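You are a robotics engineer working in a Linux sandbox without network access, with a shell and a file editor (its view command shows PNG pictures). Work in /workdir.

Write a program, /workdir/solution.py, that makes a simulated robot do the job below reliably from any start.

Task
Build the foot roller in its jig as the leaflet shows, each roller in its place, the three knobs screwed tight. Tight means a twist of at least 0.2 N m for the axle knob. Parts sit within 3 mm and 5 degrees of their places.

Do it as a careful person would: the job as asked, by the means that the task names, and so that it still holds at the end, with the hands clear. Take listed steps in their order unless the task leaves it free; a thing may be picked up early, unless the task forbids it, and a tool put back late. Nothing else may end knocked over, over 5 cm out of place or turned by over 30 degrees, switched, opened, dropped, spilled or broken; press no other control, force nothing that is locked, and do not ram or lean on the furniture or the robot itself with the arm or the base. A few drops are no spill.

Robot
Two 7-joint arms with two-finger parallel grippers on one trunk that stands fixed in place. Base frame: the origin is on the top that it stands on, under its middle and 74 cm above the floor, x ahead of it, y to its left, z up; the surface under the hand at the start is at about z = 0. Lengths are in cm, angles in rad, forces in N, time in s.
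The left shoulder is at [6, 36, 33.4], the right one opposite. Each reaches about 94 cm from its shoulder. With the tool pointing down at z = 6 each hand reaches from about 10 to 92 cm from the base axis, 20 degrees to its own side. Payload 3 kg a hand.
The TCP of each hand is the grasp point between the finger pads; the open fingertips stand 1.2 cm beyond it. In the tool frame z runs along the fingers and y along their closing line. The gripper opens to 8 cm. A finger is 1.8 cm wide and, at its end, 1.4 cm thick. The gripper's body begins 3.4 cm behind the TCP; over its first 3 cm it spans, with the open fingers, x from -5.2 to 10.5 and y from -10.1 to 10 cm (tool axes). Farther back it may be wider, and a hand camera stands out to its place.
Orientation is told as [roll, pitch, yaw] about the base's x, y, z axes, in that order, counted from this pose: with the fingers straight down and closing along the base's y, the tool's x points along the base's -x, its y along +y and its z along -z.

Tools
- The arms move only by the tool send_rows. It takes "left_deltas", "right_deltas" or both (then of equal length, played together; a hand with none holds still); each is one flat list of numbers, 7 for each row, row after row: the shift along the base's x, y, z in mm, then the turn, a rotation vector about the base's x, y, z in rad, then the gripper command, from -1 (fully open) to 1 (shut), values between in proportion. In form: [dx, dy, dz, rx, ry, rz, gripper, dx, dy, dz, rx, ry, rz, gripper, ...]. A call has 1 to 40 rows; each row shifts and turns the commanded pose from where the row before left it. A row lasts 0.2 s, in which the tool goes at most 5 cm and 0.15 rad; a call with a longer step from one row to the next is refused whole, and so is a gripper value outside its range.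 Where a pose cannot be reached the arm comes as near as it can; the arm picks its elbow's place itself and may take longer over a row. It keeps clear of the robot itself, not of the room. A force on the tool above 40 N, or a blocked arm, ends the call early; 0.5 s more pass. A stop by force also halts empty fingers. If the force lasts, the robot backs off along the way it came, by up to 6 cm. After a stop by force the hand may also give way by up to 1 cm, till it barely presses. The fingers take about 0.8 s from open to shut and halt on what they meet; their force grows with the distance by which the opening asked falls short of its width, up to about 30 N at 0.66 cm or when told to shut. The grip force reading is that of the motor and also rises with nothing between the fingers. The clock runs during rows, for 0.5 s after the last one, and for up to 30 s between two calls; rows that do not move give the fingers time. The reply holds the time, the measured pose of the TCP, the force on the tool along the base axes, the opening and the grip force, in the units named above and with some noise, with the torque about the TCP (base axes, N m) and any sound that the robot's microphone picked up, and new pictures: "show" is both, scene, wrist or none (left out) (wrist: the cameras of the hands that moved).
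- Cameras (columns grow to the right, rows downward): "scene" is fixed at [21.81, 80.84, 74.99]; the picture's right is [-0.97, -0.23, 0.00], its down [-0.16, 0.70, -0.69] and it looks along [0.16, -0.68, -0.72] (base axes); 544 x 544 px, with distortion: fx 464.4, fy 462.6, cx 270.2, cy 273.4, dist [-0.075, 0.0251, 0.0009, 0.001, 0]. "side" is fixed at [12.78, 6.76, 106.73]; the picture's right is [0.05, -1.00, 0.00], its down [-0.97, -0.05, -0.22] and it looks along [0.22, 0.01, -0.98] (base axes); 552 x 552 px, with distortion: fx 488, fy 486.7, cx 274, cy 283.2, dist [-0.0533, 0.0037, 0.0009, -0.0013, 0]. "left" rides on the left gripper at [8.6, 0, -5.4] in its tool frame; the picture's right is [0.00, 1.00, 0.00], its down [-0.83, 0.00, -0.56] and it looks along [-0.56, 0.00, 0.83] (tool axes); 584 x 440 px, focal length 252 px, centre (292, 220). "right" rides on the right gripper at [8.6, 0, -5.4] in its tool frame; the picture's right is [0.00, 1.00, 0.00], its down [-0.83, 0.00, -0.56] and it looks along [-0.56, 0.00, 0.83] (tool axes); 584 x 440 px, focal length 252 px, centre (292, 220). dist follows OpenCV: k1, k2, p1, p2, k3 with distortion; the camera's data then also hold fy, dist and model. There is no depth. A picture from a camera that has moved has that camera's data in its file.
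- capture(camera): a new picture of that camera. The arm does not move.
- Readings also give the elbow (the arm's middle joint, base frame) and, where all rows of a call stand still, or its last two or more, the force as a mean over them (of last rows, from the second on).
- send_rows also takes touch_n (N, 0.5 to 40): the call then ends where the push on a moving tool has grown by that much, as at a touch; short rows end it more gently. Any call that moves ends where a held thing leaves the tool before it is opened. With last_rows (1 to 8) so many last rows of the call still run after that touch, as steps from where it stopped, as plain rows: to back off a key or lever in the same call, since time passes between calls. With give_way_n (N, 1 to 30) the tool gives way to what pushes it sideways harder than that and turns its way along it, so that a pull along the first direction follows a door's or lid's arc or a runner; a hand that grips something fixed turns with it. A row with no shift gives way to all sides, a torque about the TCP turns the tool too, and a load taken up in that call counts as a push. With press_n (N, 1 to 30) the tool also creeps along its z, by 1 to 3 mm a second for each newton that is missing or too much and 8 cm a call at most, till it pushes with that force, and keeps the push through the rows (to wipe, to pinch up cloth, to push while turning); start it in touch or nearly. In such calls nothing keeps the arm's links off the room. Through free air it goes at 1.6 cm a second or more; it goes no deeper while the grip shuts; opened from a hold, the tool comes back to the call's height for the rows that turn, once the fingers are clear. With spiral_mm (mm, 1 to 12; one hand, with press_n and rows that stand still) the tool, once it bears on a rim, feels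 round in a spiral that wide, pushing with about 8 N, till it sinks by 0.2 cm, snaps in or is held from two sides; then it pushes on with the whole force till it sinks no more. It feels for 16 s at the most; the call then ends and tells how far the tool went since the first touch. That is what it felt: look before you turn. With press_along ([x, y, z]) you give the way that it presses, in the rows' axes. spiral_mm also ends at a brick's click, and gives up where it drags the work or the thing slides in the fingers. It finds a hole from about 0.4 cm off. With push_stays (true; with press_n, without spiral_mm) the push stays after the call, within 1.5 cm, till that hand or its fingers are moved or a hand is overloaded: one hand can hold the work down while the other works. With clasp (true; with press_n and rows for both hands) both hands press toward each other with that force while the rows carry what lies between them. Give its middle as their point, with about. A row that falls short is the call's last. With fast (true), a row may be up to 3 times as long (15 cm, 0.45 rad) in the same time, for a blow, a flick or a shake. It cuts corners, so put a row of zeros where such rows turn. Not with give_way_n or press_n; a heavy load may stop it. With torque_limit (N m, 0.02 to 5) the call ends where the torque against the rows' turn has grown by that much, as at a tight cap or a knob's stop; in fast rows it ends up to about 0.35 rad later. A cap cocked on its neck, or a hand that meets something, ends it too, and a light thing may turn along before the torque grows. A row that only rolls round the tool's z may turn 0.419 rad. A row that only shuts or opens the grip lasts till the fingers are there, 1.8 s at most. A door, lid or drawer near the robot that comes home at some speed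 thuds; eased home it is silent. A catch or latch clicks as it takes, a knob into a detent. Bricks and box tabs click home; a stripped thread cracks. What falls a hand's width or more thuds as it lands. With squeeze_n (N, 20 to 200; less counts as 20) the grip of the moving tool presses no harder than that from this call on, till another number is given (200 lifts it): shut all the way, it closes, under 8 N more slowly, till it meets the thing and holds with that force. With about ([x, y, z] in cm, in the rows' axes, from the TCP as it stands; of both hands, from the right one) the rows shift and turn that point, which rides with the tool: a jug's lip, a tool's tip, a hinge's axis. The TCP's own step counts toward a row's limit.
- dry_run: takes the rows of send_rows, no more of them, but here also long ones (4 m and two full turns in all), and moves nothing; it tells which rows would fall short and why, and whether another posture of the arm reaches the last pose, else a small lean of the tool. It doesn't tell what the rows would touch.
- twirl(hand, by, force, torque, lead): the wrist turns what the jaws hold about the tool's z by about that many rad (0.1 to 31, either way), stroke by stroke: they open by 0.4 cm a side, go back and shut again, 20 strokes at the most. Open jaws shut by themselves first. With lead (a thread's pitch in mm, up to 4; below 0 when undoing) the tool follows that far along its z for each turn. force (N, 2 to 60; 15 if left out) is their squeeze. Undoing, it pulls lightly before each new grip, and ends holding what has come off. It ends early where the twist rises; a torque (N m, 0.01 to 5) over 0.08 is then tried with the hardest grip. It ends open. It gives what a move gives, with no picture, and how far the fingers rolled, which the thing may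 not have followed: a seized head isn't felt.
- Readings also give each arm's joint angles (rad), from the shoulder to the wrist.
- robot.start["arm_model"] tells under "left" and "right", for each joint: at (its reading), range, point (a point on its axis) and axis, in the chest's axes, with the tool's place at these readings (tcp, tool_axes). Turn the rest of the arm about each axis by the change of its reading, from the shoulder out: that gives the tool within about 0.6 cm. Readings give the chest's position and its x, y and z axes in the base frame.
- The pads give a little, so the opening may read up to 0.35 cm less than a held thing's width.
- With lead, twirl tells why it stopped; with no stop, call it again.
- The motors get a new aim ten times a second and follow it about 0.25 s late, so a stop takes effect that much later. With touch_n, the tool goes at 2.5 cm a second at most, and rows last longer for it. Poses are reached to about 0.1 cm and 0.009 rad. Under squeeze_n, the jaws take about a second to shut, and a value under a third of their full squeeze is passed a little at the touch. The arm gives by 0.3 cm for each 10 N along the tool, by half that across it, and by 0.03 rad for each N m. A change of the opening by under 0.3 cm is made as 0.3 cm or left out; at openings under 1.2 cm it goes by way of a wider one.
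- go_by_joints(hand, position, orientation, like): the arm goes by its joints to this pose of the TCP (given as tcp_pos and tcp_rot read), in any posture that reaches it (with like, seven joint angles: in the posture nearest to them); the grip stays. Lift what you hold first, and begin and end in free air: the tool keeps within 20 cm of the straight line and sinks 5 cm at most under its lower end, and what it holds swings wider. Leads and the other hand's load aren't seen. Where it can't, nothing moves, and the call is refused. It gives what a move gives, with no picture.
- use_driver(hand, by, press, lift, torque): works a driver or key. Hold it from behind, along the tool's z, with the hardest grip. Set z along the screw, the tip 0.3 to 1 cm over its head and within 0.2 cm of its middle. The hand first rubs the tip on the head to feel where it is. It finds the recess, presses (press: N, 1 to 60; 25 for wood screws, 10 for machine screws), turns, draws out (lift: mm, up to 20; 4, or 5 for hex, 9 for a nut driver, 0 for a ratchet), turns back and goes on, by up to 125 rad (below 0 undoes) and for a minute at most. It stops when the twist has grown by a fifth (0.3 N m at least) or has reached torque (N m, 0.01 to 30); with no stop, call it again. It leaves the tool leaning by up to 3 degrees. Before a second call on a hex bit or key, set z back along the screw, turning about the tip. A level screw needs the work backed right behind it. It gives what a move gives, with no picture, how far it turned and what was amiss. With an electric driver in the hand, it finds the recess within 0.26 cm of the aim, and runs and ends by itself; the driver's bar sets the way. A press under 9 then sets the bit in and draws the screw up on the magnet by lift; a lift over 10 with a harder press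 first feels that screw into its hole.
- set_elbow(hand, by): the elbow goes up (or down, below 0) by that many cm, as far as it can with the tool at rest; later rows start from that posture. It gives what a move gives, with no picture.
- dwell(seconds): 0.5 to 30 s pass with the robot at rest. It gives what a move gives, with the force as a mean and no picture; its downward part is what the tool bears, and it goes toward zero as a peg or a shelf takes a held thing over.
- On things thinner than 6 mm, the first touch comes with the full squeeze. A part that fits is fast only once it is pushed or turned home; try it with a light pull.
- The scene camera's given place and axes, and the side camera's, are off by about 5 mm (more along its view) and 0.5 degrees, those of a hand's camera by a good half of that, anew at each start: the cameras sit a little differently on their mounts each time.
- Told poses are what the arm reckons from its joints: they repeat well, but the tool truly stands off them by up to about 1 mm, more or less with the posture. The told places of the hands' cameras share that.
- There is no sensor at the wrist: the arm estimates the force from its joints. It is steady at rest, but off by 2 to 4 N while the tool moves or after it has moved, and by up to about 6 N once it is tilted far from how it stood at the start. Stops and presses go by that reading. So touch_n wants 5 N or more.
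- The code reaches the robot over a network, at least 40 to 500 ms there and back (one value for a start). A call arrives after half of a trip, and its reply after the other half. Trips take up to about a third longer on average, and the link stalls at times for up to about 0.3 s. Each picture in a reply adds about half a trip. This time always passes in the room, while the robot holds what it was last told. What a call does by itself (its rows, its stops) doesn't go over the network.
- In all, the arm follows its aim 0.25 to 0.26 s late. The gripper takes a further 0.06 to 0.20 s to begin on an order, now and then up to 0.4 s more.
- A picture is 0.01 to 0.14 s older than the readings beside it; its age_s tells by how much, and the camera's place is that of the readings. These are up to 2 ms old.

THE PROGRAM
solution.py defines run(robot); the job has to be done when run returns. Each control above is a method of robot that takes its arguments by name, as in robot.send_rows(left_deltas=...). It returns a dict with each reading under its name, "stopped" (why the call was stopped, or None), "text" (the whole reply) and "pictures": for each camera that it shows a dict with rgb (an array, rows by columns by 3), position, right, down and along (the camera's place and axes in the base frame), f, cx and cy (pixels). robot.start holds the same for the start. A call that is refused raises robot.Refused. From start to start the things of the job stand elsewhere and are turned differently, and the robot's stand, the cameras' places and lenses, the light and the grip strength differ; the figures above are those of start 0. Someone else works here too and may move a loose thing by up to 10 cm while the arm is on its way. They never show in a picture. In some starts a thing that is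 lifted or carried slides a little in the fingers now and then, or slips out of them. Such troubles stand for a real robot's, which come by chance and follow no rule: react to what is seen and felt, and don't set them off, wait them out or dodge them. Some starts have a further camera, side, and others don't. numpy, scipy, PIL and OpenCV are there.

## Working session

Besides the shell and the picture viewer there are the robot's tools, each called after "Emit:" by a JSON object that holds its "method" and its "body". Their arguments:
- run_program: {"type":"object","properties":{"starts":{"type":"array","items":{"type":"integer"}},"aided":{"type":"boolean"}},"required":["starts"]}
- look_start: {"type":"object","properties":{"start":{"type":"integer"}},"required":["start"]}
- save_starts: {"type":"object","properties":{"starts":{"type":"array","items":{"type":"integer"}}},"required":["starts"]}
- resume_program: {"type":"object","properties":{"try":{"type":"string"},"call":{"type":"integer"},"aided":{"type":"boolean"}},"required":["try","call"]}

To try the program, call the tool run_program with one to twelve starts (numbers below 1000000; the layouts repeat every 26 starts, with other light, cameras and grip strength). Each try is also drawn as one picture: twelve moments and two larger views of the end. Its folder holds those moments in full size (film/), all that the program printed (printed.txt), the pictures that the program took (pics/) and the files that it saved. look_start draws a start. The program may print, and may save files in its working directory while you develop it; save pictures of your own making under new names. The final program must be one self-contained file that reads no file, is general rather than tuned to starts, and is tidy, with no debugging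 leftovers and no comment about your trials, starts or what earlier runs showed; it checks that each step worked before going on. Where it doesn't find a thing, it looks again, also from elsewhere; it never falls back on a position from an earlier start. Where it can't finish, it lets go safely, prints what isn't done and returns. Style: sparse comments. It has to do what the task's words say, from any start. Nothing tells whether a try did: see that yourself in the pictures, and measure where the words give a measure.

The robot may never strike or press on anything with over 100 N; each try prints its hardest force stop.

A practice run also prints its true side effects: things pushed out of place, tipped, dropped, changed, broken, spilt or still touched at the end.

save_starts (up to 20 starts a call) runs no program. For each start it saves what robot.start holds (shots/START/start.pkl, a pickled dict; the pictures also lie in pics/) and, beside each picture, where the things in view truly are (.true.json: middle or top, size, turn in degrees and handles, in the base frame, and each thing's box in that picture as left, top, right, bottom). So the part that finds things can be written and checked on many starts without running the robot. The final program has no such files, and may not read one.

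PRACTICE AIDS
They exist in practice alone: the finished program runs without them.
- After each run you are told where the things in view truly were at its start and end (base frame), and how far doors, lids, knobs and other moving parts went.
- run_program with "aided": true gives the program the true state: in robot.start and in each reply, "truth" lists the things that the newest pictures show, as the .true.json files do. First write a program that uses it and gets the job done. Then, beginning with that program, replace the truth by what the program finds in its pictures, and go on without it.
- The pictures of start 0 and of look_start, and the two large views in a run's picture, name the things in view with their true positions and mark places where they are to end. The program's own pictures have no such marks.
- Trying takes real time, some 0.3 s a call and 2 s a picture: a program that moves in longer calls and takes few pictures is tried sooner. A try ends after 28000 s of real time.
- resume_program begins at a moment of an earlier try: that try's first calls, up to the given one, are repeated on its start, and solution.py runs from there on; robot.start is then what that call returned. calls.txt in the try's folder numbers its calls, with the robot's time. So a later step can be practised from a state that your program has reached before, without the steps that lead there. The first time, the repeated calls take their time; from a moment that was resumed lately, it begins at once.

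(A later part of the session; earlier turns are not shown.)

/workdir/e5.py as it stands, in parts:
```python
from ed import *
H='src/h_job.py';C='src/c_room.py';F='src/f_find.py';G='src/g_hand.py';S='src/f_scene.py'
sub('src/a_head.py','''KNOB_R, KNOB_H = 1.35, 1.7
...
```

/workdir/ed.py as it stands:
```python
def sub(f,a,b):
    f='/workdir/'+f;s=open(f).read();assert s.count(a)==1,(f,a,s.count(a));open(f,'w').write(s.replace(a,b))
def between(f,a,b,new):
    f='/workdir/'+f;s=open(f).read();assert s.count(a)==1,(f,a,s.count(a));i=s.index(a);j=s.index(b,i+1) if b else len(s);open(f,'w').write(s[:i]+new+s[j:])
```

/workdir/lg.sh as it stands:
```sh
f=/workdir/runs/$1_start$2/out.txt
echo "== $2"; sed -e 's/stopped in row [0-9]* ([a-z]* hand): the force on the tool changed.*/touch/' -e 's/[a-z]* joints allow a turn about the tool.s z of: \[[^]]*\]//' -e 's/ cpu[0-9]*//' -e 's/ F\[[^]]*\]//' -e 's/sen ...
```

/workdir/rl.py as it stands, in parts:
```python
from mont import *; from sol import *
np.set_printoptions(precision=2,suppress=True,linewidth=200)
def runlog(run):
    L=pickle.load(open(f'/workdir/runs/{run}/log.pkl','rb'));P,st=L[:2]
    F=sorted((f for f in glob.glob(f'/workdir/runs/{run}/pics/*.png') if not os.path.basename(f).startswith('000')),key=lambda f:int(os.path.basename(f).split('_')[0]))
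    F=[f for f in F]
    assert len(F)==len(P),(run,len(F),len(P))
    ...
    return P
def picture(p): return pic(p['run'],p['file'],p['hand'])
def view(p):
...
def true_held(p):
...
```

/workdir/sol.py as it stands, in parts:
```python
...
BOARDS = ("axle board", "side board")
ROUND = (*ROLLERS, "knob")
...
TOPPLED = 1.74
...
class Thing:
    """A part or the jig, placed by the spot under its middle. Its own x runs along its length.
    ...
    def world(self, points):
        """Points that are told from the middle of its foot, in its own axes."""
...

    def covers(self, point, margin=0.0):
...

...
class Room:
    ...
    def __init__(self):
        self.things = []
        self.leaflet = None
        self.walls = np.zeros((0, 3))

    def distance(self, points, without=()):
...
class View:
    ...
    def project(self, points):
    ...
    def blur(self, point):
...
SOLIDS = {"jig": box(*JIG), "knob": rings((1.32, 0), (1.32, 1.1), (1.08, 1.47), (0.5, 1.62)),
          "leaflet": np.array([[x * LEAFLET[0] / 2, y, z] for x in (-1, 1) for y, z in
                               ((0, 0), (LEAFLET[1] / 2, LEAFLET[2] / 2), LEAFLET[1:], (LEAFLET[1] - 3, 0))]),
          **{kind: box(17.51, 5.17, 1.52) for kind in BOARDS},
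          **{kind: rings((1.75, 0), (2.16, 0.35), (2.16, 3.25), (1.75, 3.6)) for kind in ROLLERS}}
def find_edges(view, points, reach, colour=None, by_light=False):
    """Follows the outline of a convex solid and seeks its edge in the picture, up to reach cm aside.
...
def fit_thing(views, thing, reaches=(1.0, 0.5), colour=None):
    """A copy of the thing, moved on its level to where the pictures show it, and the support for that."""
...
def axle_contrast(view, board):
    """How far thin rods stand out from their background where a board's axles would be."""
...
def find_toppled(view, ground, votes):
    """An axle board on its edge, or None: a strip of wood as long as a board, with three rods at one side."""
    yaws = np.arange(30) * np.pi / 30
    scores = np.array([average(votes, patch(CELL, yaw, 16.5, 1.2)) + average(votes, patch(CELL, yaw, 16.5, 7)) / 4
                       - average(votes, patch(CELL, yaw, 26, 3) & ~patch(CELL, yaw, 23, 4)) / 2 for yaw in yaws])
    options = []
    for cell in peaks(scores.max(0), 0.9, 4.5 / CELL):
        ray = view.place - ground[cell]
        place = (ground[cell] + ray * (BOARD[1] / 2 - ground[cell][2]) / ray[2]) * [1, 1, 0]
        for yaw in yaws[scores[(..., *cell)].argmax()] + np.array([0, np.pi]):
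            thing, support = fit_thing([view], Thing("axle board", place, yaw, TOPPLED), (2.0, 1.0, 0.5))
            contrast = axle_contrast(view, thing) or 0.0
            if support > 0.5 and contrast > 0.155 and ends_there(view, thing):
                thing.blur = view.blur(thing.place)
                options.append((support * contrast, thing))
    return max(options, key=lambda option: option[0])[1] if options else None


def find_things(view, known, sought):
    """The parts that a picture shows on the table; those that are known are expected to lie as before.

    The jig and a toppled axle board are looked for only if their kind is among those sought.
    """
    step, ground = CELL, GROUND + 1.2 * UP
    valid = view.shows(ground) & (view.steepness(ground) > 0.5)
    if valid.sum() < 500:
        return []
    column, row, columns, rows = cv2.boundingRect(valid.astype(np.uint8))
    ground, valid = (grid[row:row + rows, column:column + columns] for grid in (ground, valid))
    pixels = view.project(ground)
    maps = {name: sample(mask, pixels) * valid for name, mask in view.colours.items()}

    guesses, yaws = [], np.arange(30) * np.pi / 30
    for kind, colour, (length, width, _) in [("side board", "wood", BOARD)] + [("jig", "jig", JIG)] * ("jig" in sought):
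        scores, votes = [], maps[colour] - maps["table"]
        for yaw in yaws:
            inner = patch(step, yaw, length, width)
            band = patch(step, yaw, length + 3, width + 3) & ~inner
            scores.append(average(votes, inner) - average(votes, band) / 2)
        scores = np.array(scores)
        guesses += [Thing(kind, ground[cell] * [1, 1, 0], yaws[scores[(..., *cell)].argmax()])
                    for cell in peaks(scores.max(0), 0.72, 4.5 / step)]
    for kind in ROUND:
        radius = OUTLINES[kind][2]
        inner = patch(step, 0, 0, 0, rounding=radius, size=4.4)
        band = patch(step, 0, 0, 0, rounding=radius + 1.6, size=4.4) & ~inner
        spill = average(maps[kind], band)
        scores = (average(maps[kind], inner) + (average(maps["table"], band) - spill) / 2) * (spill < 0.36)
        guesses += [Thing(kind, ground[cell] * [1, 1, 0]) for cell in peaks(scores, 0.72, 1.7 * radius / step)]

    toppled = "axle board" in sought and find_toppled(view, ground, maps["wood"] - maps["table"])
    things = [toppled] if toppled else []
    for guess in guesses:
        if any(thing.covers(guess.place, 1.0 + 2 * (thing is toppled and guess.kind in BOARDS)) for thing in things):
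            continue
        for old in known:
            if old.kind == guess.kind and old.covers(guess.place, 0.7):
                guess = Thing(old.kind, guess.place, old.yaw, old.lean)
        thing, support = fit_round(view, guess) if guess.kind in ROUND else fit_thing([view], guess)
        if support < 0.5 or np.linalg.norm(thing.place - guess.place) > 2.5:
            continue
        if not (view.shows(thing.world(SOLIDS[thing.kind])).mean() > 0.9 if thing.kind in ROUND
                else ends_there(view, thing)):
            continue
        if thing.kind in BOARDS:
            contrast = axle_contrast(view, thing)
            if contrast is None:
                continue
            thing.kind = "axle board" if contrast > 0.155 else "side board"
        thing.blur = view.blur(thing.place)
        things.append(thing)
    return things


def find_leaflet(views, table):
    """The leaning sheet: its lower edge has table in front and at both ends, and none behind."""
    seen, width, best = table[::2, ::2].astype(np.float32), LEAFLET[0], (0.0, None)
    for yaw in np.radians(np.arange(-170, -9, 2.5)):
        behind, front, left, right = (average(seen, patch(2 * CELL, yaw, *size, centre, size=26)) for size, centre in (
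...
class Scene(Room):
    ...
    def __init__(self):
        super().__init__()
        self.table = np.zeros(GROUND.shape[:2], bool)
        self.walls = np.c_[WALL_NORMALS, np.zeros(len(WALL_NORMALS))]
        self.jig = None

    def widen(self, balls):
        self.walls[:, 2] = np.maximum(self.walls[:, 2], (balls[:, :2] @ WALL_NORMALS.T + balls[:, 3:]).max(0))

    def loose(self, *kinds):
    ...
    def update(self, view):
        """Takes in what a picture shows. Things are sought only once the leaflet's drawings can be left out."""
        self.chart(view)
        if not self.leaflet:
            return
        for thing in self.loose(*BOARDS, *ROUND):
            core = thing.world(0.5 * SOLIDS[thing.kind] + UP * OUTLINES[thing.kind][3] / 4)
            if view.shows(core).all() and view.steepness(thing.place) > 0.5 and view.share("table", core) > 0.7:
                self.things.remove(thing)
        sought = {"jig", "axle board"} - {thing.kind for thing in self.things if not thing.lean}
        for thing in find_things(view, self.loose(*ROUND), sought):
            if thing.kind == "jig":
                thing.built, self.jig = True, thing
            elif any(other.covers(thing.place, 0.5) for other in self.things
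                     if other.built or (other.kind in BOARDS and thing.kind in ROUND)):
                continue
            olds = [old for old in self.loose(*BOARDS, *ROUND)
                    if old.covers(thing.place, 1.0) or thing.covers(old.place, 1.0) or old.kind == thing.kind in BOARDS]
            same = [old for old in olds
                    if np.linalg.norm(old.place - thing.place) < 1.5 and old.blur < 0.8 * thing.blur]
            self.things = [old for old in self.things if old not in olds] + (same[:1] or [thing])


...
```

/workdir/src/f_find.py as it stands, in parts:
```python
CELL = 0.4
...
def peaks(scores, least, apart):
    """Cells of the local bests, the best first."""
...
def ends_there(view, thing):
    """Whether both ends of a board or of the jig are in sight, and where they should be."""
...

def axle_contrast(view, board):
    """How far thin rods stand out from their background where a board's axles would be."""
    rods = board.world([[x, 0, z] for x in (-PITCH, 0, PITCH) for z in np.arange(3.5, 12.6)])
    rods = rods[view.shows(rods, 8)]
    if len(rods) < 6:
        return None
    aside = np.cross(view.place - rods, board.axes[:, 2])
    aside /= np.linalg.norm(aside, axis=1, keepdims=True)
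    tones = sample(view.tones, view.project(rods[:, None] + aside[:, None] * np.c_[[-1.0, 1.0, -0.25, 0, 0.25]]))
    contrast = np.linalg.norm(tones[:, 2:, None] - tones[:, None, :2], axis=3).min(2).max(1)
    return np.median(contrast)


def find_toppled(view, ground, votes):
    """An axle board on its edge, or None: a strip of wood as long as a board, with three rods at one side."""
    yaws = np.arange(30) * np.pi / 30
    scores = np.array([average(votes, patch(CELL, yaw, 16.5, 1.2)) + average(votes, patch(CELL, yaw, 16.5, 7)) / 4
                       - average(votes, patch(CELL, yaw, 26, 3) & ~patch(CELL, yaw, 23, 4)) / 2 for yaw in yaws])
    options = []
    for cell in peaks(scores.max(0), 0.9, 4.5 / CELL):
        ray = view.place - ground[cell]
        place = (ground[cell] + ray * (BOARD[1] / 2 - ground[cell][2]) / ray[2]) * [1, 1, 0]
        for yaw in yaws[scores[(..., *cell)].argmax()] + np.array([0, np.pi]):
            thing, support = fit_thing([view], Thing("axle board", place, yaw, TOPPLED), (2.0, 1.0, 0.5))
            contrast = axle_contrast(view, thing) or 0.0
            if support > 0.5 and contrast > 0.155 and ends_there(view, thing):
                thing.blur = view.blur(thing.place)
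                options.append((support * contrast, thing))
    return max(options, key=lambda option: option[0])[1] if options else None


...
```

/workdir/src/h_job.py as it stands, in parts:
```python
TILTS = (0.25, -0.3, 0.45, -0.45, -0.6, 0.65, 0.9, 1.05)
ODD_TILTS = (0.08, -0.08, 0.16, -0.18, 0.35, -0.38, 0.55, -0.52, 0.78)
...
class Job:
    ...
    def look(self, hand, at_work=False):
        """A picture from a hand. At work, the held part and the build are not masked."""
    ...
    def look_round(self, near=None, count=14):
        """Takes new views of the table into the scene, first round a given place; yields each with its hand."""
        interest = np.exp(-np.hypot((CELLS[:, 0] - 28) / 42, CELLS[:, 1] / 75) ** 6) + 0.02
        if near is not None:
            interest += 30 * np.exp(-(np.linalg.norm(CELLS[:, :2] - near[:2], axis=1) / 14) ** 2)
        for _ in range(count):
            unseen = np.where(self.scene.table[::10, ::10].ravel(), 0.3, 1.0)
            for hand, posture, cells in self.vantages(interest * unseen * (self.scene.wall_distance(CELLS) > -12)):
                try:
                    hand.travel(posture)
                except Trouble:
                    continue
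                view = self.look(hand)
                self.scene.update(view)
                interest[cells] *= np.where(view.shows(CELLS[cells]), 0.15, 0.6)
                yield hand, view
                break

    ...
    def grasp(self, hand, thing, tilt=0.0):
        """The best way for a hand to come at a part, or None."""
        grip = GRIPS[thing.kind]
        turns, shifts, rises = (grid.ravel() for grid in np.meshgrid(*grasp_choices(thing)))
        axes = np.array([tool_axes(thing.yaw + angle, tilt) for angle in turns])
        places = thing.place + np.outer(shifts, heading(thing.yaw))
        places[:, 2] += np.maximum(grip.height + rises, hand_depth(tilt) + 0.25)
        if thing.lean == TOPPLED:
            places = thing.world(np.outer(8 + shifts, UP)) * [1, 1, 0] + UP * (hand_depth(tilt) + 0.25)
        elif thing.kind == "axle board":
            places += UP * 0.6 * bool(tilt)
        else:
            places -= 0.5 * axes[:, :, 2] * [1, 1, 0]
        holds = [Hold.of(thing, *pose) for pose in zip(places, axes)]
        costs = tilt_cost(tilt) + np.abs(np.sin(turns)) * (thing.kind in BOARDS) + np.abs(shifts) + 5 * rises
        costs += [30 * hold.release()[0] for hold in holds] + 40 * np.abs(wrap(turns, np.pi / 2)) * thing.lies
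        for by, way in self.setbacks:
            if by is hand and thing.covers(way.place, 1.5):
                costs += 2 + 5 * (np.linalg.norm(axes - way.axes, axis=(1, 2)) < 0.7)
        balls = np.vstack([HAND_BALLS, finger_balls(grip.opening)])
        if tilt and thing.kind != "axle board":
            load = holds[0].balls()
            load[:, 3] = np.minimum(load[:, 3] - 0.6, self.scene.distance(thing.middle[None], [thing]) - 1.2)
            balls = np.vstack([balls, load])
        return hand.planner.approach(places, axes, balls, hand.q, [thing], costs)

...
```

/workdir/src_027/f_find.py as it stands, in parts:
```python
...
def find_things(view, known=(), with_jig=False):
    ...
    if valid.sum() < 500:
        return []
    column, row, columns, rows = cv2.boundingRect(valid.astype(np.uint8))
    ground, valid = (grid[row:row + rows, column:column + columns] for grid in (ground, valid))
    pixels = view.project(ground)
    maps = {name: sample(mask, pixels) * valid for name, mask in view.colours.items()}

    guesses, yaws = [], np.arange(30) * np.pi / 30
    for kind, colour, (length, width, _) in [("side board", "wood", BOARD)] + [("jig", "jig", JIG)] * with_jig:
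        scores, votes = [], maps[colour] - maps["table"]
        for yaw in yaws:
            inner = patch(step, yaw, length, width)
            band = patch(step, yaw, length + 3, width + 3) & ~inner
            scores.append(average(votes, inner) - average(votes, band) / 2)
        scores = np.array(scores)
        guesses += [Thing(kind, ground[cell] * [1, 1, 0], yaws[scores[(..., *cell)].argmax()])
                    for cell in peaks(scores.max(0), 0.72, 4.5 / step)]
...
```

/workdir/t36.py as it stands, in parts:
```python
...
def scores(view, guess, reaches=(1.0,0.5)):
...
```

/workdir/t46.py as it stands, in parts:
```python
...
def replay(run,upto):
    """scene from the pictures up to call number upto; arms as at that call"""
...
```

```bash
cd /workdir && for s in 1 3 9 22; do sh lg.sh 031 $s 130 | sed -n '1p;/INJECT/,$p' | grep -v "fit axle\|recover\|is built\|POSTURE" | head -24; done
```

```text
== 1
INJECT [18.08 14.89  3.91]
Trying again: the axle board part slipped out of the fingers.
#51 t81 pic16 take right axle board@[21.43 17.19] lean1.7 yaw2.12 cost7.6 tilt0.45 yaw-2.6
  take -> False
#60 t94 pic19 take right axle board@[21.47 17.23] lean1.7 yaw2.12 cost7.3 tilt0.45 yaw-2.6
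  take -> False
#68 t101 pic22 take right axle board@[21.45 17.24] lean1.7 yaw2.12 cost7.3 tilt0.45 yaw-2.6
  take -> False
#76 t108 pic25 take right axle board@[21.52 17.25] lean1.7 yaw2.12 cost7.3 tilt0.45 yaw-2.6
  take -> False
#84 t115 pic28 take right axle board@[21.47 17.2 ] lean1.7 yaw2.12 cost7.3 tilt0.45 yaw-2.6
  take -> False
#92 t122 pic31 take right axle board@[21.5  17.23] lean1.7 yaw2.12 cost7.3 tilt0.45 yaw-2.6
  take -> False
#100 t129 pic34 take right axle board@[21.45 17.24] lean1.7 yaw2.12 cost7.3 tilt0.45 yaw-2.6
  take -> False
#108 t136 pic37 take right axle board@[21.46 17.21] lean1.7 yaw2.12 cost7.3 tilt0.45 yaw-2.6
  take -> False
#116 t142 pic40 take right axle board@[21.48 17.22] lean1.7 yaw2.13 cost7.3 tilt0.45 yaw-2.6
  take -> False
#124 t149 pic43 take right axle board@[21.48 17.25] lean1.7 yaw2.12 cost7.3 tilt0.45 yaw-2.6
  take -> False
#132 t156 pic46 take right axle board@[21.47 17.24] lean1.7 yaw2.12 cost7.3 tilt0.45 yaw-2.6
== 3
INJECT [16.11  6.1   3.85]
Trying again: the axle board part slipped out of the fingers.
#61 t118 pic19 take right axle board@[17.09 10.61] lean1.7 yaw2.88 cost14.8 tilt0.45 yaw-1.8
  take -> False
#74 t141 pic23 take right axle board@[17.19 10.62] lean1.7 yaw2.88 cost14.4 tilt0.45 yaw-1.8
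  take -> False
#85 t157 pic27 take right axle board@[17.16 10.53] lean1.7 yaw2.88 cost14.3 tilt0.45 yaw-1.8
  take -> False
#105 t196 pic33 take right axle board@[17.13 10.47] lean1.7 yaw2.88 cost14.4 tilt0.45 yaw-1.8
  take -> False
#120 t224 pic37 take right axle board@[17.37 10.25] lean1.7 yaw2.87 cost14.0 tilt0.45 yaw-1.8
  take -> False
#138 t256 pic43 take right axle board@[17.14 10.57] lean1.7 yaw2.88 cost14.6 tilt0.45 yaw-1.8
  #141 travel failed: the right arm finds no clear way [ 0.89 -0.72  0.01  2.35  0.01  1.51 -0.3 ] [ 1.33  0.62  0.    1.83  0.01 
Trying again: the right arm finds no clear way.
#141 t266 pic43 take right axle board@[17.14 10.57] lean1.7 yaw2.88 cost14.6 tilt0.45 yaw-1.8
  #143 travel failed: the right arm finds no clear way [ 0.89 -0.72  0.01  2.35  0.01  1.51 -0.3 ] [ 1.33  0.62  0.    1.83  0.01 
Trying again: the right arm finds no clear way.
#143 t271 pic43 take right axle board@[17.14 10.57] lean1.7 yaw2.88 cost14.6 tilt0.45 yaw-1.8
  #145 travel failed: the right arm finds no clear way [ 0.89 -0.72  0.01  2.35  0.01  1.51 -0.3 ] [ 1.33  0.62  0.    1.83  0.01 
Trying again: the right arm finds no clear way.
#145 t277 pic43 take right axle board@[17.14 10.57] lean1.7 yaw2.88 cost14.6 tilt0.45 yaw-1.8
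  #147 travel failed: the right arm finds no clear way [ 0.89 -0.72  0.01  2.35  0.01  1.51 -0.3 ] [ 1.33  0.62  0.    1.83  0.01 
== 9
INJECT [17.93  5.98  3.92]
Trying again: the axle board part slipped out of the fingers.
#66 t111 pic19 take left axle board@[18.41  1.17] lean1.7 yaw0.09 cost10.4 tilt0.45 yaw1.7
  take -> False
Trying again: no axle board part is in reach.
Trying again: no axle board part is in reach.
#148 t271 pic51 take left axle board@[18.5   1.07] lean1.7 yaw0.09 cost10.6 tilt0.45 yaw1.7
  take -> False
Trying again: no axle board part is in reach.
Trying again: no axle board part is in reach.
Trying again: no axle board part is in reach.
Trying again: no axle board part is in reach.
#322 t598 pic123 stop
Stopped: no axle board part is in reach. Not fitted: axle board
END 322 598.5 159.619621483 low shares []
== 22
INJECT [21.41 27.79  3.61]
Trying again: the axle board part slipped out of the fingers.
#52 t90 pic16 take left axle board@[25.55 28.5 ] lean1.7 yaw1.73 cost10.8 tilt0.65 yaw0.2
#63 t107 pic18 set_aside left
  #69 {'touch_n': 6} [64.   26.03  0.13] gap 0.96 touch
  #70 {'touch_n': 9} [64.03 26.03  0.13] gap 0.96 touch
#72 t124 pic18 take left axle board@[64. 26.] cost3.3 tilt0.00 yaw-2.6
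  #88 pic21 inhand axle board err(tool) [ 0.03 -0.01 -0.02] tilt 0 yaw -90.0 vs 89.9
  #90 {'touch_n': 6} [37.52 -3.99  0.78] gap 0.96 touch
  #91 {'touch_n': 9} [37.52 -3.96  0.77] gap 0.96 touch
  #100 {'touch_n': 6} [37.53 -4.05 17.1 ] gap 0.0 touch
  #101 {'touch_n': 9} [37.56 -4.06 17.1 ] gap 0.0 touch
END 105 166.4 21.825087366 low shares []
```

```bash
cd /workdir && cat > t58.py <<'E'
from rl import *
ims=[]
for run,js in (('031_start1',(16,17)),('031_start9',(19,20)),('031_start3',(19,20))):
    P=runlog(run)
    for j in js:
        p=P[j];v=view(p);t=[t for t in p['truth'] if 'axle board' in t['name']][0]
        cand=[Thing('axle board',[0,0,0],np.radians(t['yaw'])+k,TOPPLED) for k in (0,np.pi)]
        print(run,p['n'],p['tag'],[ (x.kind,x.lean) for x in find_things(v,(),{'axle board'}) if x.kind in BOARDS],end=' ')
        im=v.rgb.astype(np.uint8).copy()
        for c in cand:
            c.place=(np.array(t['centre'])-c.world([0,0,7.5]))*[1,1,0]
            f,s=fit_thing([v],c,(0.8,0.4));print(round(s,2),(f.place-c.place)[:2],axle_contrast(v,c),end=' | ')
            if s>0.1:
                pts=f.world(SOLIDS[f.kind]);w,nrm,e,fd=find_edges(v,pts,0.3)
                for q in v.project(w@pts): cv2.circle(im,tuple(int(round(a)) for a in q),1,(255,0,0),-1)
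                for q in e[fd]: cv2.circle(im,tuple(int(round(a)) for a in q),2,(0,255,0),-1)
        print();ims.append(im)
cv2.imwrite('o.png',cv2.resize(np.hstack([np.vstack(ims[k:k+2]) for k in (0,2,4)])[...,::-1],None,fx=0.7,fy=0.7,interpolation=cv2.INTER_AREA))
E
python3 t58.py
```

```text
031_start1 56 take [('axle board', 1.74)] 0.0 [0. 0.] 0.740275 | 0.64 [0.17 0.04] 0.72226804 | 
031_start1 58 take [] 0.05 [-1.53  1.68] 0.67749393 | 0.23 [ 0.55 -0.39] 0.66551757 | 
031_start9 73 take [('axle board', 1.74)] 0.66 [-0.03 -0.21] 0.87508225 | 0.0 [0. 0.] 0.79961836 | 
031_start9 75 take [] 0.23 [0.15 0.25] 0.9035628 | 0.07 [-0.06  0.66] 0.74354684 | 
031_start3 67 take [] 0.29 [-0.21  0.13] 0.8228719 | 0.04 [-0.13 -0.48] 0.77226865 | 
031_start3 69 take [] 0.18 [-0.53  0.57] 0.79262495 | 0.05 [ 2.01 -2.97] 0.79035926 | 
```

View /workdir/o.png

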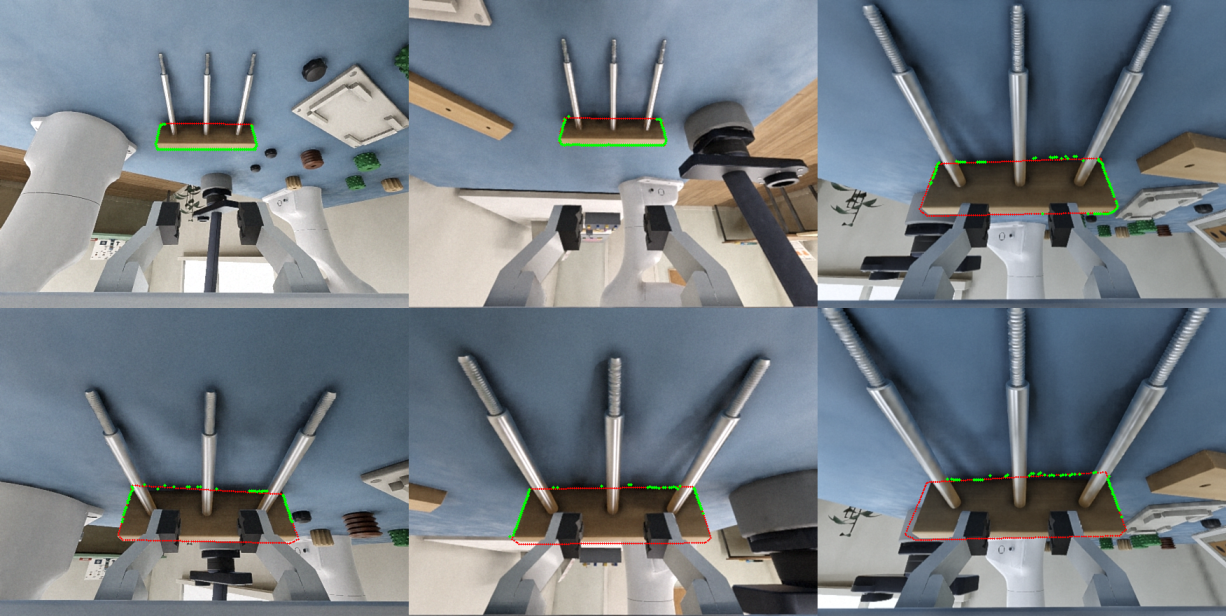

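```bash
cd /workdir && python3 - <<'E'
from ed import *
H='src/h_job.py'
sub(H,'''        view = self.look(hand)
        if thing.kind in ROUND and view''','''        view = self.look(hand)
        if thing.lean == TOPPLED:
            return thing if has_axles(view, thing) else None
        if thing.kind in ROUND and view''')
sub(H,'thing.covers(way.place, 1.5):','thing.covers(way.place, 10 if thing.lean == TOPPLED else 1.5):')
F='src/f_find.py'
sub(F,'''def axle_contrast(view, board):
    """How far thin rods stand out from their background where a board's axles would be."""''','''def has_axles(view, board):
    """Whether thin rods stand out from their background where a board's axles would be; None if that is hidden."""''')
sub(F,'    return np.median(contrast)\n','    return bool(np.median(contrast) > 0.155)\n')
between(F,'''            contrast = axle_contrast(view, thing) or 0.0''','''    return max(options, key=lambda option: option[0])[1] if''','''            if support > 0.5 and has_axles(view, thing) and ends_there(view, thing):
                thing.blur = view.blur(thing.place)
                options.append((support, thing))
''')
sub(F,'''            contrast = axle_contrast(view, thing)
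            if contrast is None:
                continue
            thing.kind = "axle board" if contrast > 0.155 else "side board"
''','''            axles = has_axles(view, thing)
            if axles is None:
                continue
            thing.kind = "axle board" if axles else "side board"
''')
E
sh mk.sh; python3 t56.py 031_start9 | head -32;  python3 t56.py 031_start3 | head -20; python3 - <<'E'
from t46 import *
J=replay('031_start9',147);S=J.scene
print([(t.kind,t.place[:2],t.lean) for t in S.loose(*BOARDS)])
for t in S.loose('axle board'):
    for tilt in (0,)+TILTS+ODD_TILTS:
        for h in J.hands:
            w=J.grasp(h,t,tilt)
            if w: print(h.name,tilt,w.cost)
E
```

```text
66 0.97 [('axle', array([ 0.01, -0.21,  0.01]), 5)] 5.0
73 0.74 [('axle', array([-0.11, -0.22,  0.01]), 4)] 5.0
77 0.74 [('axle', array([-0.18, -0.19,  0.01]), 4)] 5.0
81 0.98 [] 5.0
85 1.0 [] 5.0
87 0.68 [] 5.0
89 1.0 [] 5.0
92 0.61 [] 5.0
96 0.61 [] 5.0
99 1.0 [] 5.0
101 1.0 [] 5.0
104 0.61 [('axle', array([-0.3 , -0.47,  0.01]), 5)] 5.0
112 1.0 [] 5.0
114 0.91 [] 5.0
117 0.78 [] 5.0
121 0.61 [] 5.0
124 1.0 [] 5.0
129 0.6 [('axle', array([-0.35, -0.35,  0.01]), 364)] 5.0
132 1.0 [] 5.0
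134 0.93 [('axle', array([-0.01, -0.51,  0.01]), 5)] 5.0
136 1.0 [] 5.0
146 0.95 [] 5.0
148 0.98 [('axle', array([ 0.1 , -0.31,  0.01]), 5)] 5.0
155 0.74 [('axle', array([-0.16, -0.17,  0.01]), 4)] 5.0
159 0.74 [('axle', array([-0.12, -0.19,  0.01]), 4)] 5.0
164 1.0 [] 5.0
166 0.68 [] 5.0
168 1.0 [] 5.0
171 0.61 [] 5.0
175 0.61 [] 5.0
178 1.0 [] 5.0
180 1.0 [] 5.0
61 0.83 [('axle', array([ 0.08, -0.01,  0.01]), 165)] 165.0
67 0.57 [] 165.0
69 0.5 [] 165.0
71 0.57 [] 165.0
74 0.87 [('axle', array([0.19, 0.  , 0.01]), 165)] 165.0
78 0.56 [] 165.0
80 0.5 [] 165.0
82 0.56 [] 165.0
85 0.63 [('axle', array([ 0.16, -0.09,  0.01]), 165)] 165.0
90 0.57 [] 165.0
92 0.5 [] 165.0
94 0.57 [] 165.0
105 0.69 [('axle', array([ 0.13, -0.15,  0.01]), 165)] 165.0
112 0.57 [] 165.0
114 0.51 [] 165.0
116 0.57 [] 165.0
120 0.51 [('axle', array([ 0.45, -0.39,  0.01]), 164)] 165.0
126 0.59 [] 165.0
130 0.6 [] 165.0
133 0.87 [] 165.0
[('axle board', array([18.41,  1.17]), 1.74), ('side board', array([45.21, -0.49]), 0.0)]
left 0 38.14247343209667
right 0 37.35624255809968
left 0.25 40.69598875771204
right 0.25 44.09008052313469
left -0.3 18.777662618752746
left 0.45 17.250148527110678
left -0.45 10.297686784064956
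left -0.6 12.764050982008538
left 0.65 12.490991578086323
left 0.08 43.858758743675416
right 0.08 44.31523665764303
left -0.08 41.484749671655365
left 0.16 42.38592909098479
right 0.16 44.14549992012253
left -0.18 41.30219440799428
left 0.35 40.49907270281753
right 0.35 45.446955630843995
left -0.38 10.329260858221861
left 0.55 8.990061618763807
left -0.52 11.583506262801286
```

```bash
cd /workdir && cat > t59.py <<'E'
from rl import *
import sol
P=runlog('031_start9');ims=[]
_ft=sol.fit_thing
def ft(views,thing,*a):
    f,s=_ft(views,thing,*a)
    if thing.lean==TOPPLED and np.linalg.norm(thing.place-[18.4,1,0])<5: print('   ',thing.place[:2],f.place[:2],round(f.yaw,2),round(s,2),has_axles(views[0],f),ends_there(views[0],f))
    return f,s
sol.fit_thing=ft
for p in P:
    if p['n'] in (81,85,87,114,117,146):
        v=view(p);print(p['n']);find_things(v,(),{'axle board'})
        q=v.project(np.array([[19,-4,1.6]]))[0].astype(int);im=v.rgb*(0.5+0.5*v.open[...,None]);im[...,0]+=60*v.colours['wood']
        ims.append(np.pad(im.clip(0,255).astype(np.uint8),((100,100),(100,100),(0,0)))[q[1]:q[1]+200,q[0]:q[0]+200])
cv2.imwrite('o.png',cv2.resize(np.hstack(ims)[...,::-1],None,fx=1.3,fy=1.3,interpolation=cv2.INTER_CUBIC))
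E
python3 t59.py
```

```text
81
    [20.52  1.3 ] [18.49  1.02] 0.09 0.85 True False
    [20.52  1.3 ] [18.53  0.34] 3.23 0.54 False True
85
87
    [18.91  1.04] [18.24  1.43] 0.08 0.84 True False
    [18.91  1.04] [18.11  1.51] 3.36 0.26 False False
114
117
146
```

View /workdir/o.png

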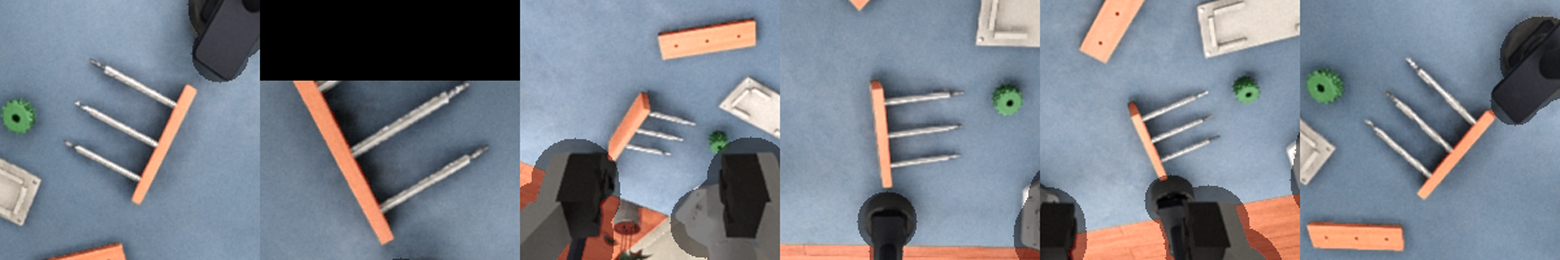

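```bash
cd /workdir && python3 - <<'E'
from ed import *
F='src/f_find.py'
sub(F,'if support > 0.5 and has_axles(view, thing) and ends_there(view, thing):','if support > 0.6 and has_axles(view, thing):')
sub(F,'peaks(scores.max(0), 0.9, 4.5 / CELL)','peaks(scores.max(0), 0.7, 4.5 / CELL)')
E
sh mk.sh; python3 t56.py 031_start9 | head -26 | cut -c1-70 | paste - -;  python3 t56.py 028_start30 | head -30| cut -c1-60 | paste - -; python3 t56.py 026_start24 026_start25 026_start41 026_start50 026_start57 026_start63  027_start72 023_start22 023_start33 022_start1 022_start5 022_start13 022_start20
```

```text
66 0.97 [('axle', array([ 0.01, -0.21,  0.01]), 5)] 5.0	73 0.74 [('axle', array([-0.11, -0.22,  0.01]), 4)] 5.0
77 0.74 [('axle', array([-0.18, -0.19,  0.01]), 4)] 5.0	81 0.98 [('axle', array([ 0.07, -0.36,  0.01]), 5)] 5.0
85 1.0 [] 5.0	87 0.68 [('axle', array([-0.22,  0.05,  0.01]), 5)] 5.0
89 1.0 [] 5.0	92 0.61 [] 5.0
96 0.61 [('axle', array([-0.26,  0.09,  0.01]), 5)] 5.0	99 1.0 [] 5.0
101 1.0 [] 5.0	104 0.61 [('axle', array([-0.3 , -0.47,  0.01]), 5)] 5.0
112 1.0 [] 5.0	114 0.91 [] 5.0
117 0.78 [] 5.0	121 0.61 [] 5.0
124 1.0 [] 5.0	129 0.6 [('axle', array([-0.35, -0.35,  0.01]), 364)] 5.0
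132 1.0 [] 5.0	134 0.93 [('axle', array([-0.01, -0.51,  0.01]), 5)] 5.0
136 1.0 [] 5.0	146 0.95 [] 5.0
148 0.98 [('axle', array([ 0.1 , -0.31,  0.01]), 5)] 5.0	155 0.74 [('axle', array([-0.16, -0.17,  0.01]), 4)] 5.0
159 0.74 [('axle', array([-0.12, -0.19,  0.01]), 4)] 5.0	164 1.0 [] 5.0
63 0.92 [('axle', array([-0.  ,  0.04,  0.01]), 278)] -82.0	65 0.74 [('axle', array([0.08, 0.04, 0.01]), 278)] -82.0
68 0.65 [] -82.0	73 0.71 [('axle', array([0.15, 0.15, 0.01]), 278)] -82.0
78 0.65 [] -82.0	80 0.66 [('axle', array([0.21, 0.19, 0.01]), 278)] -82.0
89 0.84 [('axle', array([0.11, 0.1 , 0.01]), 278)] -82.0	93 0.85 [('axle', array([ 0.1 , -0.08,  0.01]), 278)] -82.0
112 0.96 [('axle', array([-0.01, -0.01,  0.01]), 278)] -82.0	117 0.65 [('axle', array([0.05, 0.22, 0.01]), 278)] -82.0
125 0.91 [('axle', array([0.06, 0.06, 0.01]), 278)] -82.0	130 0.85 [('axle', array([ 0.1 , -0.1 ,  0.01]), 278)] -82.0
145 0.96 [('axle', array([-0.  , -0.02,  0.01]), 278)] -82.0	147 0.88 [('axle', array([ 0.04, -0.  ,  0.01]), 278)] -82.0
149 0.57 [('axle', array([ 0.14, -0.08,  0.01]), 278)] -82.0	153 0.88 [('axle', array([0.03, 0.02, 0.01]), 278)] -82.0
164 0.87 [('axle', array([0.11, 0.05, 0.01]), 278)] -82.0	174 0.78 [('axle', array([0.07, 0.18, 0.01]), 278)] -82.0
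178 0.74 [('axle', array([0.03, 0.23, 0.01]), 278)] -82.0	181 0.96 [('axle', array([-0.06,  0.01,  0.01]), 278)] -82.0
183 0.57 [('axle', array([0.1 , 0.11, 0.01]), 279)] -82.0	187 0.93 [('axle', array([-0.  ,  0.01,  0.01]), 278)] -82.0
198 0.91 [('axle', array([0.03, 0.06, 0.01]), 278)] -82.0	208 0.74 [('axle', array([0.04, 0.21, 0.01]), 278)] -82.0
212 0.78 [('axle', array([0.08, 0.14, 0.01]), 278)] -82.0	218 0.65 [('axle', array([0.05, 0.19, 0.01]), 278)] -82.0
225 0.83 [('axle', array([0.08, 0.11, 0.01]), 278)] -82.0	229 0.85 [('axle', array([ 0.06, -0.06,  0.01]), 278)] -82.0
245 0.72 [('axle', array([ 0.26, -0.09,  0.01]), 278)] -82.0	254 0.65 [('axle', array([0.08, 0.21, 0.01]), 278)] -82.0
026_start24 16.872910022735596
026_start25 12.523045539855957
026_start41 16.331198692321777
026_start50 15.042805910110474
026_start57 19.272934675216675
026_start63 14.027462482452393
027_start72 16.949454307556152
023_start22 15.690154552459717
023_start33 14.114064455032349
022_start1 16.266695499420166
022_start5 18.48046350479126
022_start13 14.258984804153442
FALSE 022_start20 9 [28.44 42.51  0.  ]
022_start20 18.154990911483765
```

Emit:
{"method": "run_program", "body": {"starts": [1,3,9], "aided": true}}

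```text
start 1: the program ran to its end; ended at 195 s after 131 calls; force stops 0; side effects: none; picture: runs/032_start1/film.png
truly, at the start (base frame, cm): axle board middle [17.9, 15.1, 7.5], turned -59.0 degrees; side board middle [49.8, 25.0, 0.8], turned 105.0 degrees; fluted roller middle [46.3, -13.5, 1.8], turned -7.0 degrees; studded roller middle [23.8, -36.7, 1.8], turned 169.0 degrees; fluted roller middle [29.2, -48.9, 1.8], turned -49.0 degrees; studded roller middle [56.3, -41.2, 1.8], turned -49.0 degrees; ridged roller middle [25.6, -10.1, 1.8], turned -12.0 degrees; studded roller middle [31.9, -22.9, 1.8], turned 45.0 degrees; fluted roller middle [13.5, -20.3, 1.8], turned 72.0 degrees; studded roller middle [47.1, 2.8, 1.8], turned 177.0 degrees; fluted roller middle [48.6, -47.1, 1.8], turned -143.0 degrees; axle knob middle [13.4, -4.0, 0.9], turned -179.0 degrees; axle knob middle [21.3, -1.1, 0.9], turned 137.0 degrees; axle knob middle [39.0, 11.3, 0.9], turned -114.0 degrees; foot roller leaflet middle [64.9, -9.1, 13.3], turned -95.0 degrees
truly, at the end (base frame, cm): axle board middle [37.5, -4.0, 8.3], turned 90.0 degrees; side board middle [49.8, 25.0, 0.8], turned 105.0 degrees; fluted roller middle [46.3, -13.5, 1.8], turned -7.0 degrees; studded roller middle [23.8, -36.7, 1.8], turned 169.0 degrees; fluted roller middle [29.2, -48.9, 1.8], turned -49.0 degrees; studded roller middle [56.3, -41.2, 1.8], turned -49.0 degrees; ridged roller middle [25.6, -10.1, 1.8], turned -12.0 degrees; studded roller middle [31.9, -22.9, 1.8], turned 45.0 degrees; fluted roller middle [13.5, -20.3, 1.8], turned 72.0 degrees; studded roller middle [47.1, 2.8, 1.8], turned 177.0 degrees; fluted roller middle [48.6, -47.1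, 1.8], turned -143.0 degrees; axle knob middle [13.4, -4.0, 0.9], turned -179.0 degrees; axle knob middle [21.3, -1.1, 0.9], turned 137.0 degrees; axle knob middle [39.0, 11.3, 0.9], turned -114.0 degrees

start 3: the program ran to its end; ended at 220 s after 121 calls; force stops 0; side effects: none; picture: runs/032_start3/film.png
truly, at the start (base frame, cm): axle board middle [16.2, 6.3, 7.5], turned 166.0 degrees; side board middle [38.0, 5.8, 0.8], turned 150.0 degrees; fluted roller middle [19.7, -46.0, 1.8], turned 53.0 degrees; studded roller middle [22.6, -18.2, 1.8], turned -3.0 degrees; fluted roller middle [11.8, -51.8, 1.8], turned -24.0 degrees; studded roller middle [41.4, -41.5, 1.8], turned 104.0 degrees; ridged roller middle [52.3, -50.1, 1.8], turned 62.0 degrees; studded roller middle [32.3, -44.5, 1.8], turned -94.0 degrees; fluted roller middle [22.6, -32.5, 1.8], turned -115.0 degrees; studded roller middle [40.9, -30.4, 1.8], turned 63.0 degrees; fluted roller middle [39.2, -51.0, 1.8], turned 163.0 degrees; axle knob middle [26.7, -24.4, 0.9], turned 145.0 degrees; axle knob middle [48.3, -18.3, 0.9], turned -100.0 degrees; axle knob middle [25.7, -10.6, 0.9], turned 3.0 degrees; foot roller leaflet middle [64.9, -22.1, 13.3], turned -86.0 degrees
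truly, at the end (base frame, cm): axle board middle [37.4, -14.0, 8.3], turned -90.0 degrees; side board middle [38.0, 5.8, 0.8], turned 150.0 degrees; fluted roller middle [19.7, -46.0, 1.8], turned 53.0 degrees; studded roller middle [22.6, -18.2, 1.8], turned -3.0 degrees; fluted roller middle [11.8, -51.8, 1.8], turned -24.0 degrees; studded roller middle [41.4, -41.5, 1.8], turned 104.0 degrees; ridged roller middle [52.3, -50.1, 1.8], turned 62.0 degrees; studded roller middle [32.3, -44.5, 1.8], turned -94.0 degrees; fluted roller middle [22.6, -32.5, 1.8], turned -115.0 degrees; studded roller middle [40.9, -30.4, 1.8], turned 63.0 degrees; fluted roller middle [39.2, -51.0, 1.8], turned 163.0 degrees; axle knob middle [26.7, -24.4, 0.9], turned 145.0 degrees; axle knob middle [48.3, -18.3, 0.9], turned -100.0 degrees; axle knob middle [25.7, -10.6, 0.9], turned 3.0 degrees

start 9: the program ran to its end; ended at 193 s after 126 calls; force stops 0; side effects: none; picture: runs/032_start9/film.png
truly, at the start (base frame, cm): axle board middle [18.0, 6.2, 7.5], turned 5.0 degrees; side board middle [44.8, -0.2, 0.8], turned 134.0 degrees; fluted roller middle [38.7, -60.2, 1.8], turned -98.0 degrees; studded roller middle [24.9, -18.9, 1.8], turned -129.0 degrees; fluted roller middle [25.3, -64.6, 1.8], turned -96.0 degrees; studded roller middle [53.3, -58.5, 1.8], turned 70.0 degrees; ridged roller middle [25.1, -42.5, 1.8], turned 131.0 degrees; studded roller middle [48.1, -48.0, 1.8], turned 149.0 degrees; fluted roller middle [2.5, -49.7, 1.8], turned 74.0 degrees; studded roller middle [49.8, -25.7, 1.8], turned -56.0 degrees; fluted roller middle [39.0, -42.3, 1.8], turned -120.0 degrees; axle knob middle [18.5, -46.3, 0.9], turned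 -157.0 degrees; axle knob middle [26.2, -50.6, 0.9], turned -163.0 degrees; axle knob middle [36.6, -51.5, 0.9], turned -173.0 degrees; foot roller leaflet middle [65.5, -30.9, 13.3], turned -87.0 degrees
truly, at the end (base frame, cm): axle board middle [37.5, -24.1, 8.3], turned 90.0 degrees; side board middle [44.8, -0.2, 0.8], turned 134.0 degrees; fluted roller middle [38.7, -60.2, 1.8], turned -98.0 degrees; studded roller middle [24.9, -18.9, 1.8], turned -129.0 degrees; fluted roller middle [25.3, -64.6, 1.8], turned -96.0 degrees; studded roller middle [53.3, -58.5, 1.8], turned 70.0 degrees; ridged roller middle [25.1, -42.5, 1.8], turned 131.0 degrees; studded roller middle [48.1, -48.0, 1.8], turned 149.0 degrees; fluted roller middle [2.5, -49.7, 1.8], turned 74.0 degrees; studded roller middle [49.8, -25.7, 1.8], turned -56.0 degrees; fluted roller middle [39.0, -42.3, 1.8], turned -120.0 degrees; axle knob middle [18.5, -46.3, 0.9], turned -157.0 degrees; axle knob middle [26.2, -50.6, 0.9], turned -163.0 degrees; axle knob middle [36.6, -51.5, 0.9], turned -173.0 degrees; foot roller leaflet middle [65.5, -30.9, 13.3], turned -87.0 degrees
```

```bash
cd /workdir && python3 - <<'E'
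from ed import *
F='src/f_find.py';S='src/f_scene.py'
sub(F,'''    toppled = "axle board" in sought and find_toppled(view, ground, maps["wood"] - maps["table"])
    things = [toppled] if toppled else []
    for guess in guesses:
        if any(thing.covers(guess.place, 1.0 + 2 * (thing is toppled and guess.kind in BOARDS)) for thing in things):
''','''    things = []
    for guess in guesses:
        if any(thing.covers(guess.place, 1.0) for thing in things):
''')
sub(F,'''        thing.blur = view.blur(thing.place)
        things.append(thing)
    return things
''','''        things.append(thing)
    if with_toppled and all(thing.kind != "axle board" for thing in things):
        for board in find_toppled(view, ground, maps["wood"] - maps["table"])[:1]:
            things = [board, *(thing for thing in things if thing.kind in ROUND or not board.covers(thing.place, 3))]
    for thing in things:
        thing.blur = view.blur(thing.place)
    return things
''')
sub(F,'''def find_things(view, known, sought):
    """The parts that a picture shows on the table; those that are known are expected to lie as before.

    The jig and a toppled axle board are looked for only if their kind is among those sought.
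    """''','''def find_things(view, known, with_jig, with_toppled):
    """The parts that a picture shows on the table; those that are known are expected to lie as before."""''')
sub(F,'''* ("jig" in sought):''','''* with_jig:''')
sub(F,'''"""An axle board on its edge, or None: a strip of wood as long as a board, with three rods at one side."""''','''"""What may be an axle board on its edge, the likeliest first: a strip of wood with three rods at one side."""''')
between(F,'''                thing.blur = view.blur(thing.place)
                options.append((support, thing))''','''def find_things(''','''                options.append((support, thing))
    return [thing for _, thing in sorted(options, key=lambda option: -option[0])]


''')
sub(S,'''        sought = {"jig", "axle board"} - {thing.kind for thing in self.things if not thing.lean}
        for thing in find_things(view, self.loose(*ROUND), sought):
''','''        lost = self.board_seen and all(thing.kind != "axle board" or thing.lean for thing in self.things)
        for thing in find_things(view, self.loose(*ROUND), self.jig is None, lost):
            self.board_seen |= thing.kind == "axle board"
''')
sub(S,'''        self.jig = None

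''','''        self.jig = None
        self.board_seen = False

''')
E
cp dev_plain.py dev.py; sh mk.sh; awk 'length>120' sol.py; sed -i "s/find_things(v,(),{'axle board'})/find_things(v,(),False,True)/" t56.py; python3 t56.py 022_start20;  python3 t56.py 028_start30 | head -4; for s in 1 3 9; do sh lg.sh 032 $s 130 | sed -n '1p;/INJECT/,$p' | grep -v "fit axle\|recover\|is built\|POSTURE" | head -9; done; cat > st.py <<'E'
# verdict of a batch from the last truth in calls: python3 st.py 033
E
cat runs/032_start1/printed.txt | tail -5; ls runs/032_start1
```

```text
022_start20 16.60564160346985
63 0.92 [('axle', array([-0.  ,  0.04,  0.01]), 278)] -82.0
65 0.74 [('axle', array([0.08, 0.04, 0.01]), 278)] -82.0
68 0.65 [] -82.0
73 0.71 [('axle', array([0.15, 0.15, 0.01]), 278)] -82.0
== 1
INJECT [18.01 15.15  3.95]
Trying again: the axle board part slipped out of the fingers.
#51 t81 pic16 take right axle board@[21.72 17.43] lean1.7 yaw2.11 cost7.6 tilt0.45 yaw-2.6
  #63 {} [24.7  19.22 12.57] gap 0.0 stopped in row 4 (right hand): the held thing left the tool; the commanded pose is now the
Trying again: the axle board part slipped out of the fingers.
#71 t110 pic19 take right axle board@[23.6  18.33] lean1.7 yaw2.11 cost7.4 tilt0.45 yaw-2.6
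#85 t130 pic21 set_aside right
  #91 {'touch_n': 6} [32.07 22.08 -0.09] gap 0.97 touch
== 3
INJECT [16.06  6.17  3.7 ]
Trying again: the axle board part slipped out of the fingers.
#60 t113 pic19 take right axle board@[17.14 10.46] lean1.7 yaw2.88 cost14.7 tilt0.45 yaw-1.8
#73 t135 pic21 set_aside right
  #80 {'touch_n': 6} [33.97 28.08  0.03] gap 0.95 touch
  #81 {'touch_n': 9} [34.03 28.07  0.04] gap 0.95 touch
#83 t162 pic21 take right axle board@[34. 28.] cost3.3 tilt0.00 yaw0.5
  #98 pic24 inhand axle board err(tool) [ 0.03  0.03 -0.06] tilt 0 yaw -90.0 vs -89.9
== 9
INJECT [18.05  6.    3.89]
Trying again: the axle board part slipped out of the fingers.
#66 t108 pic19 take left axle board@[18.5  1.3] lean1.7 yaw0.09 cost10.2 tilt0.45 yaw1.7
#80 t131 pic21 set_aside left
  #86 {'touch_n': 6} [51.95 20.02  0.43] gap 0.95 touch
  #87 {'touch_n': 9} [51.95 20.02  0.28] gap 0.95 touch
#89 t148 pic21 take left axle board@[52. 20.] cost3.3 tilt0.00 yaw-0.5
  take -> False
calls.pkl
calls.txt
film
film.png
log.pkl
out.txt
pics
printed.txt
solution.py
```

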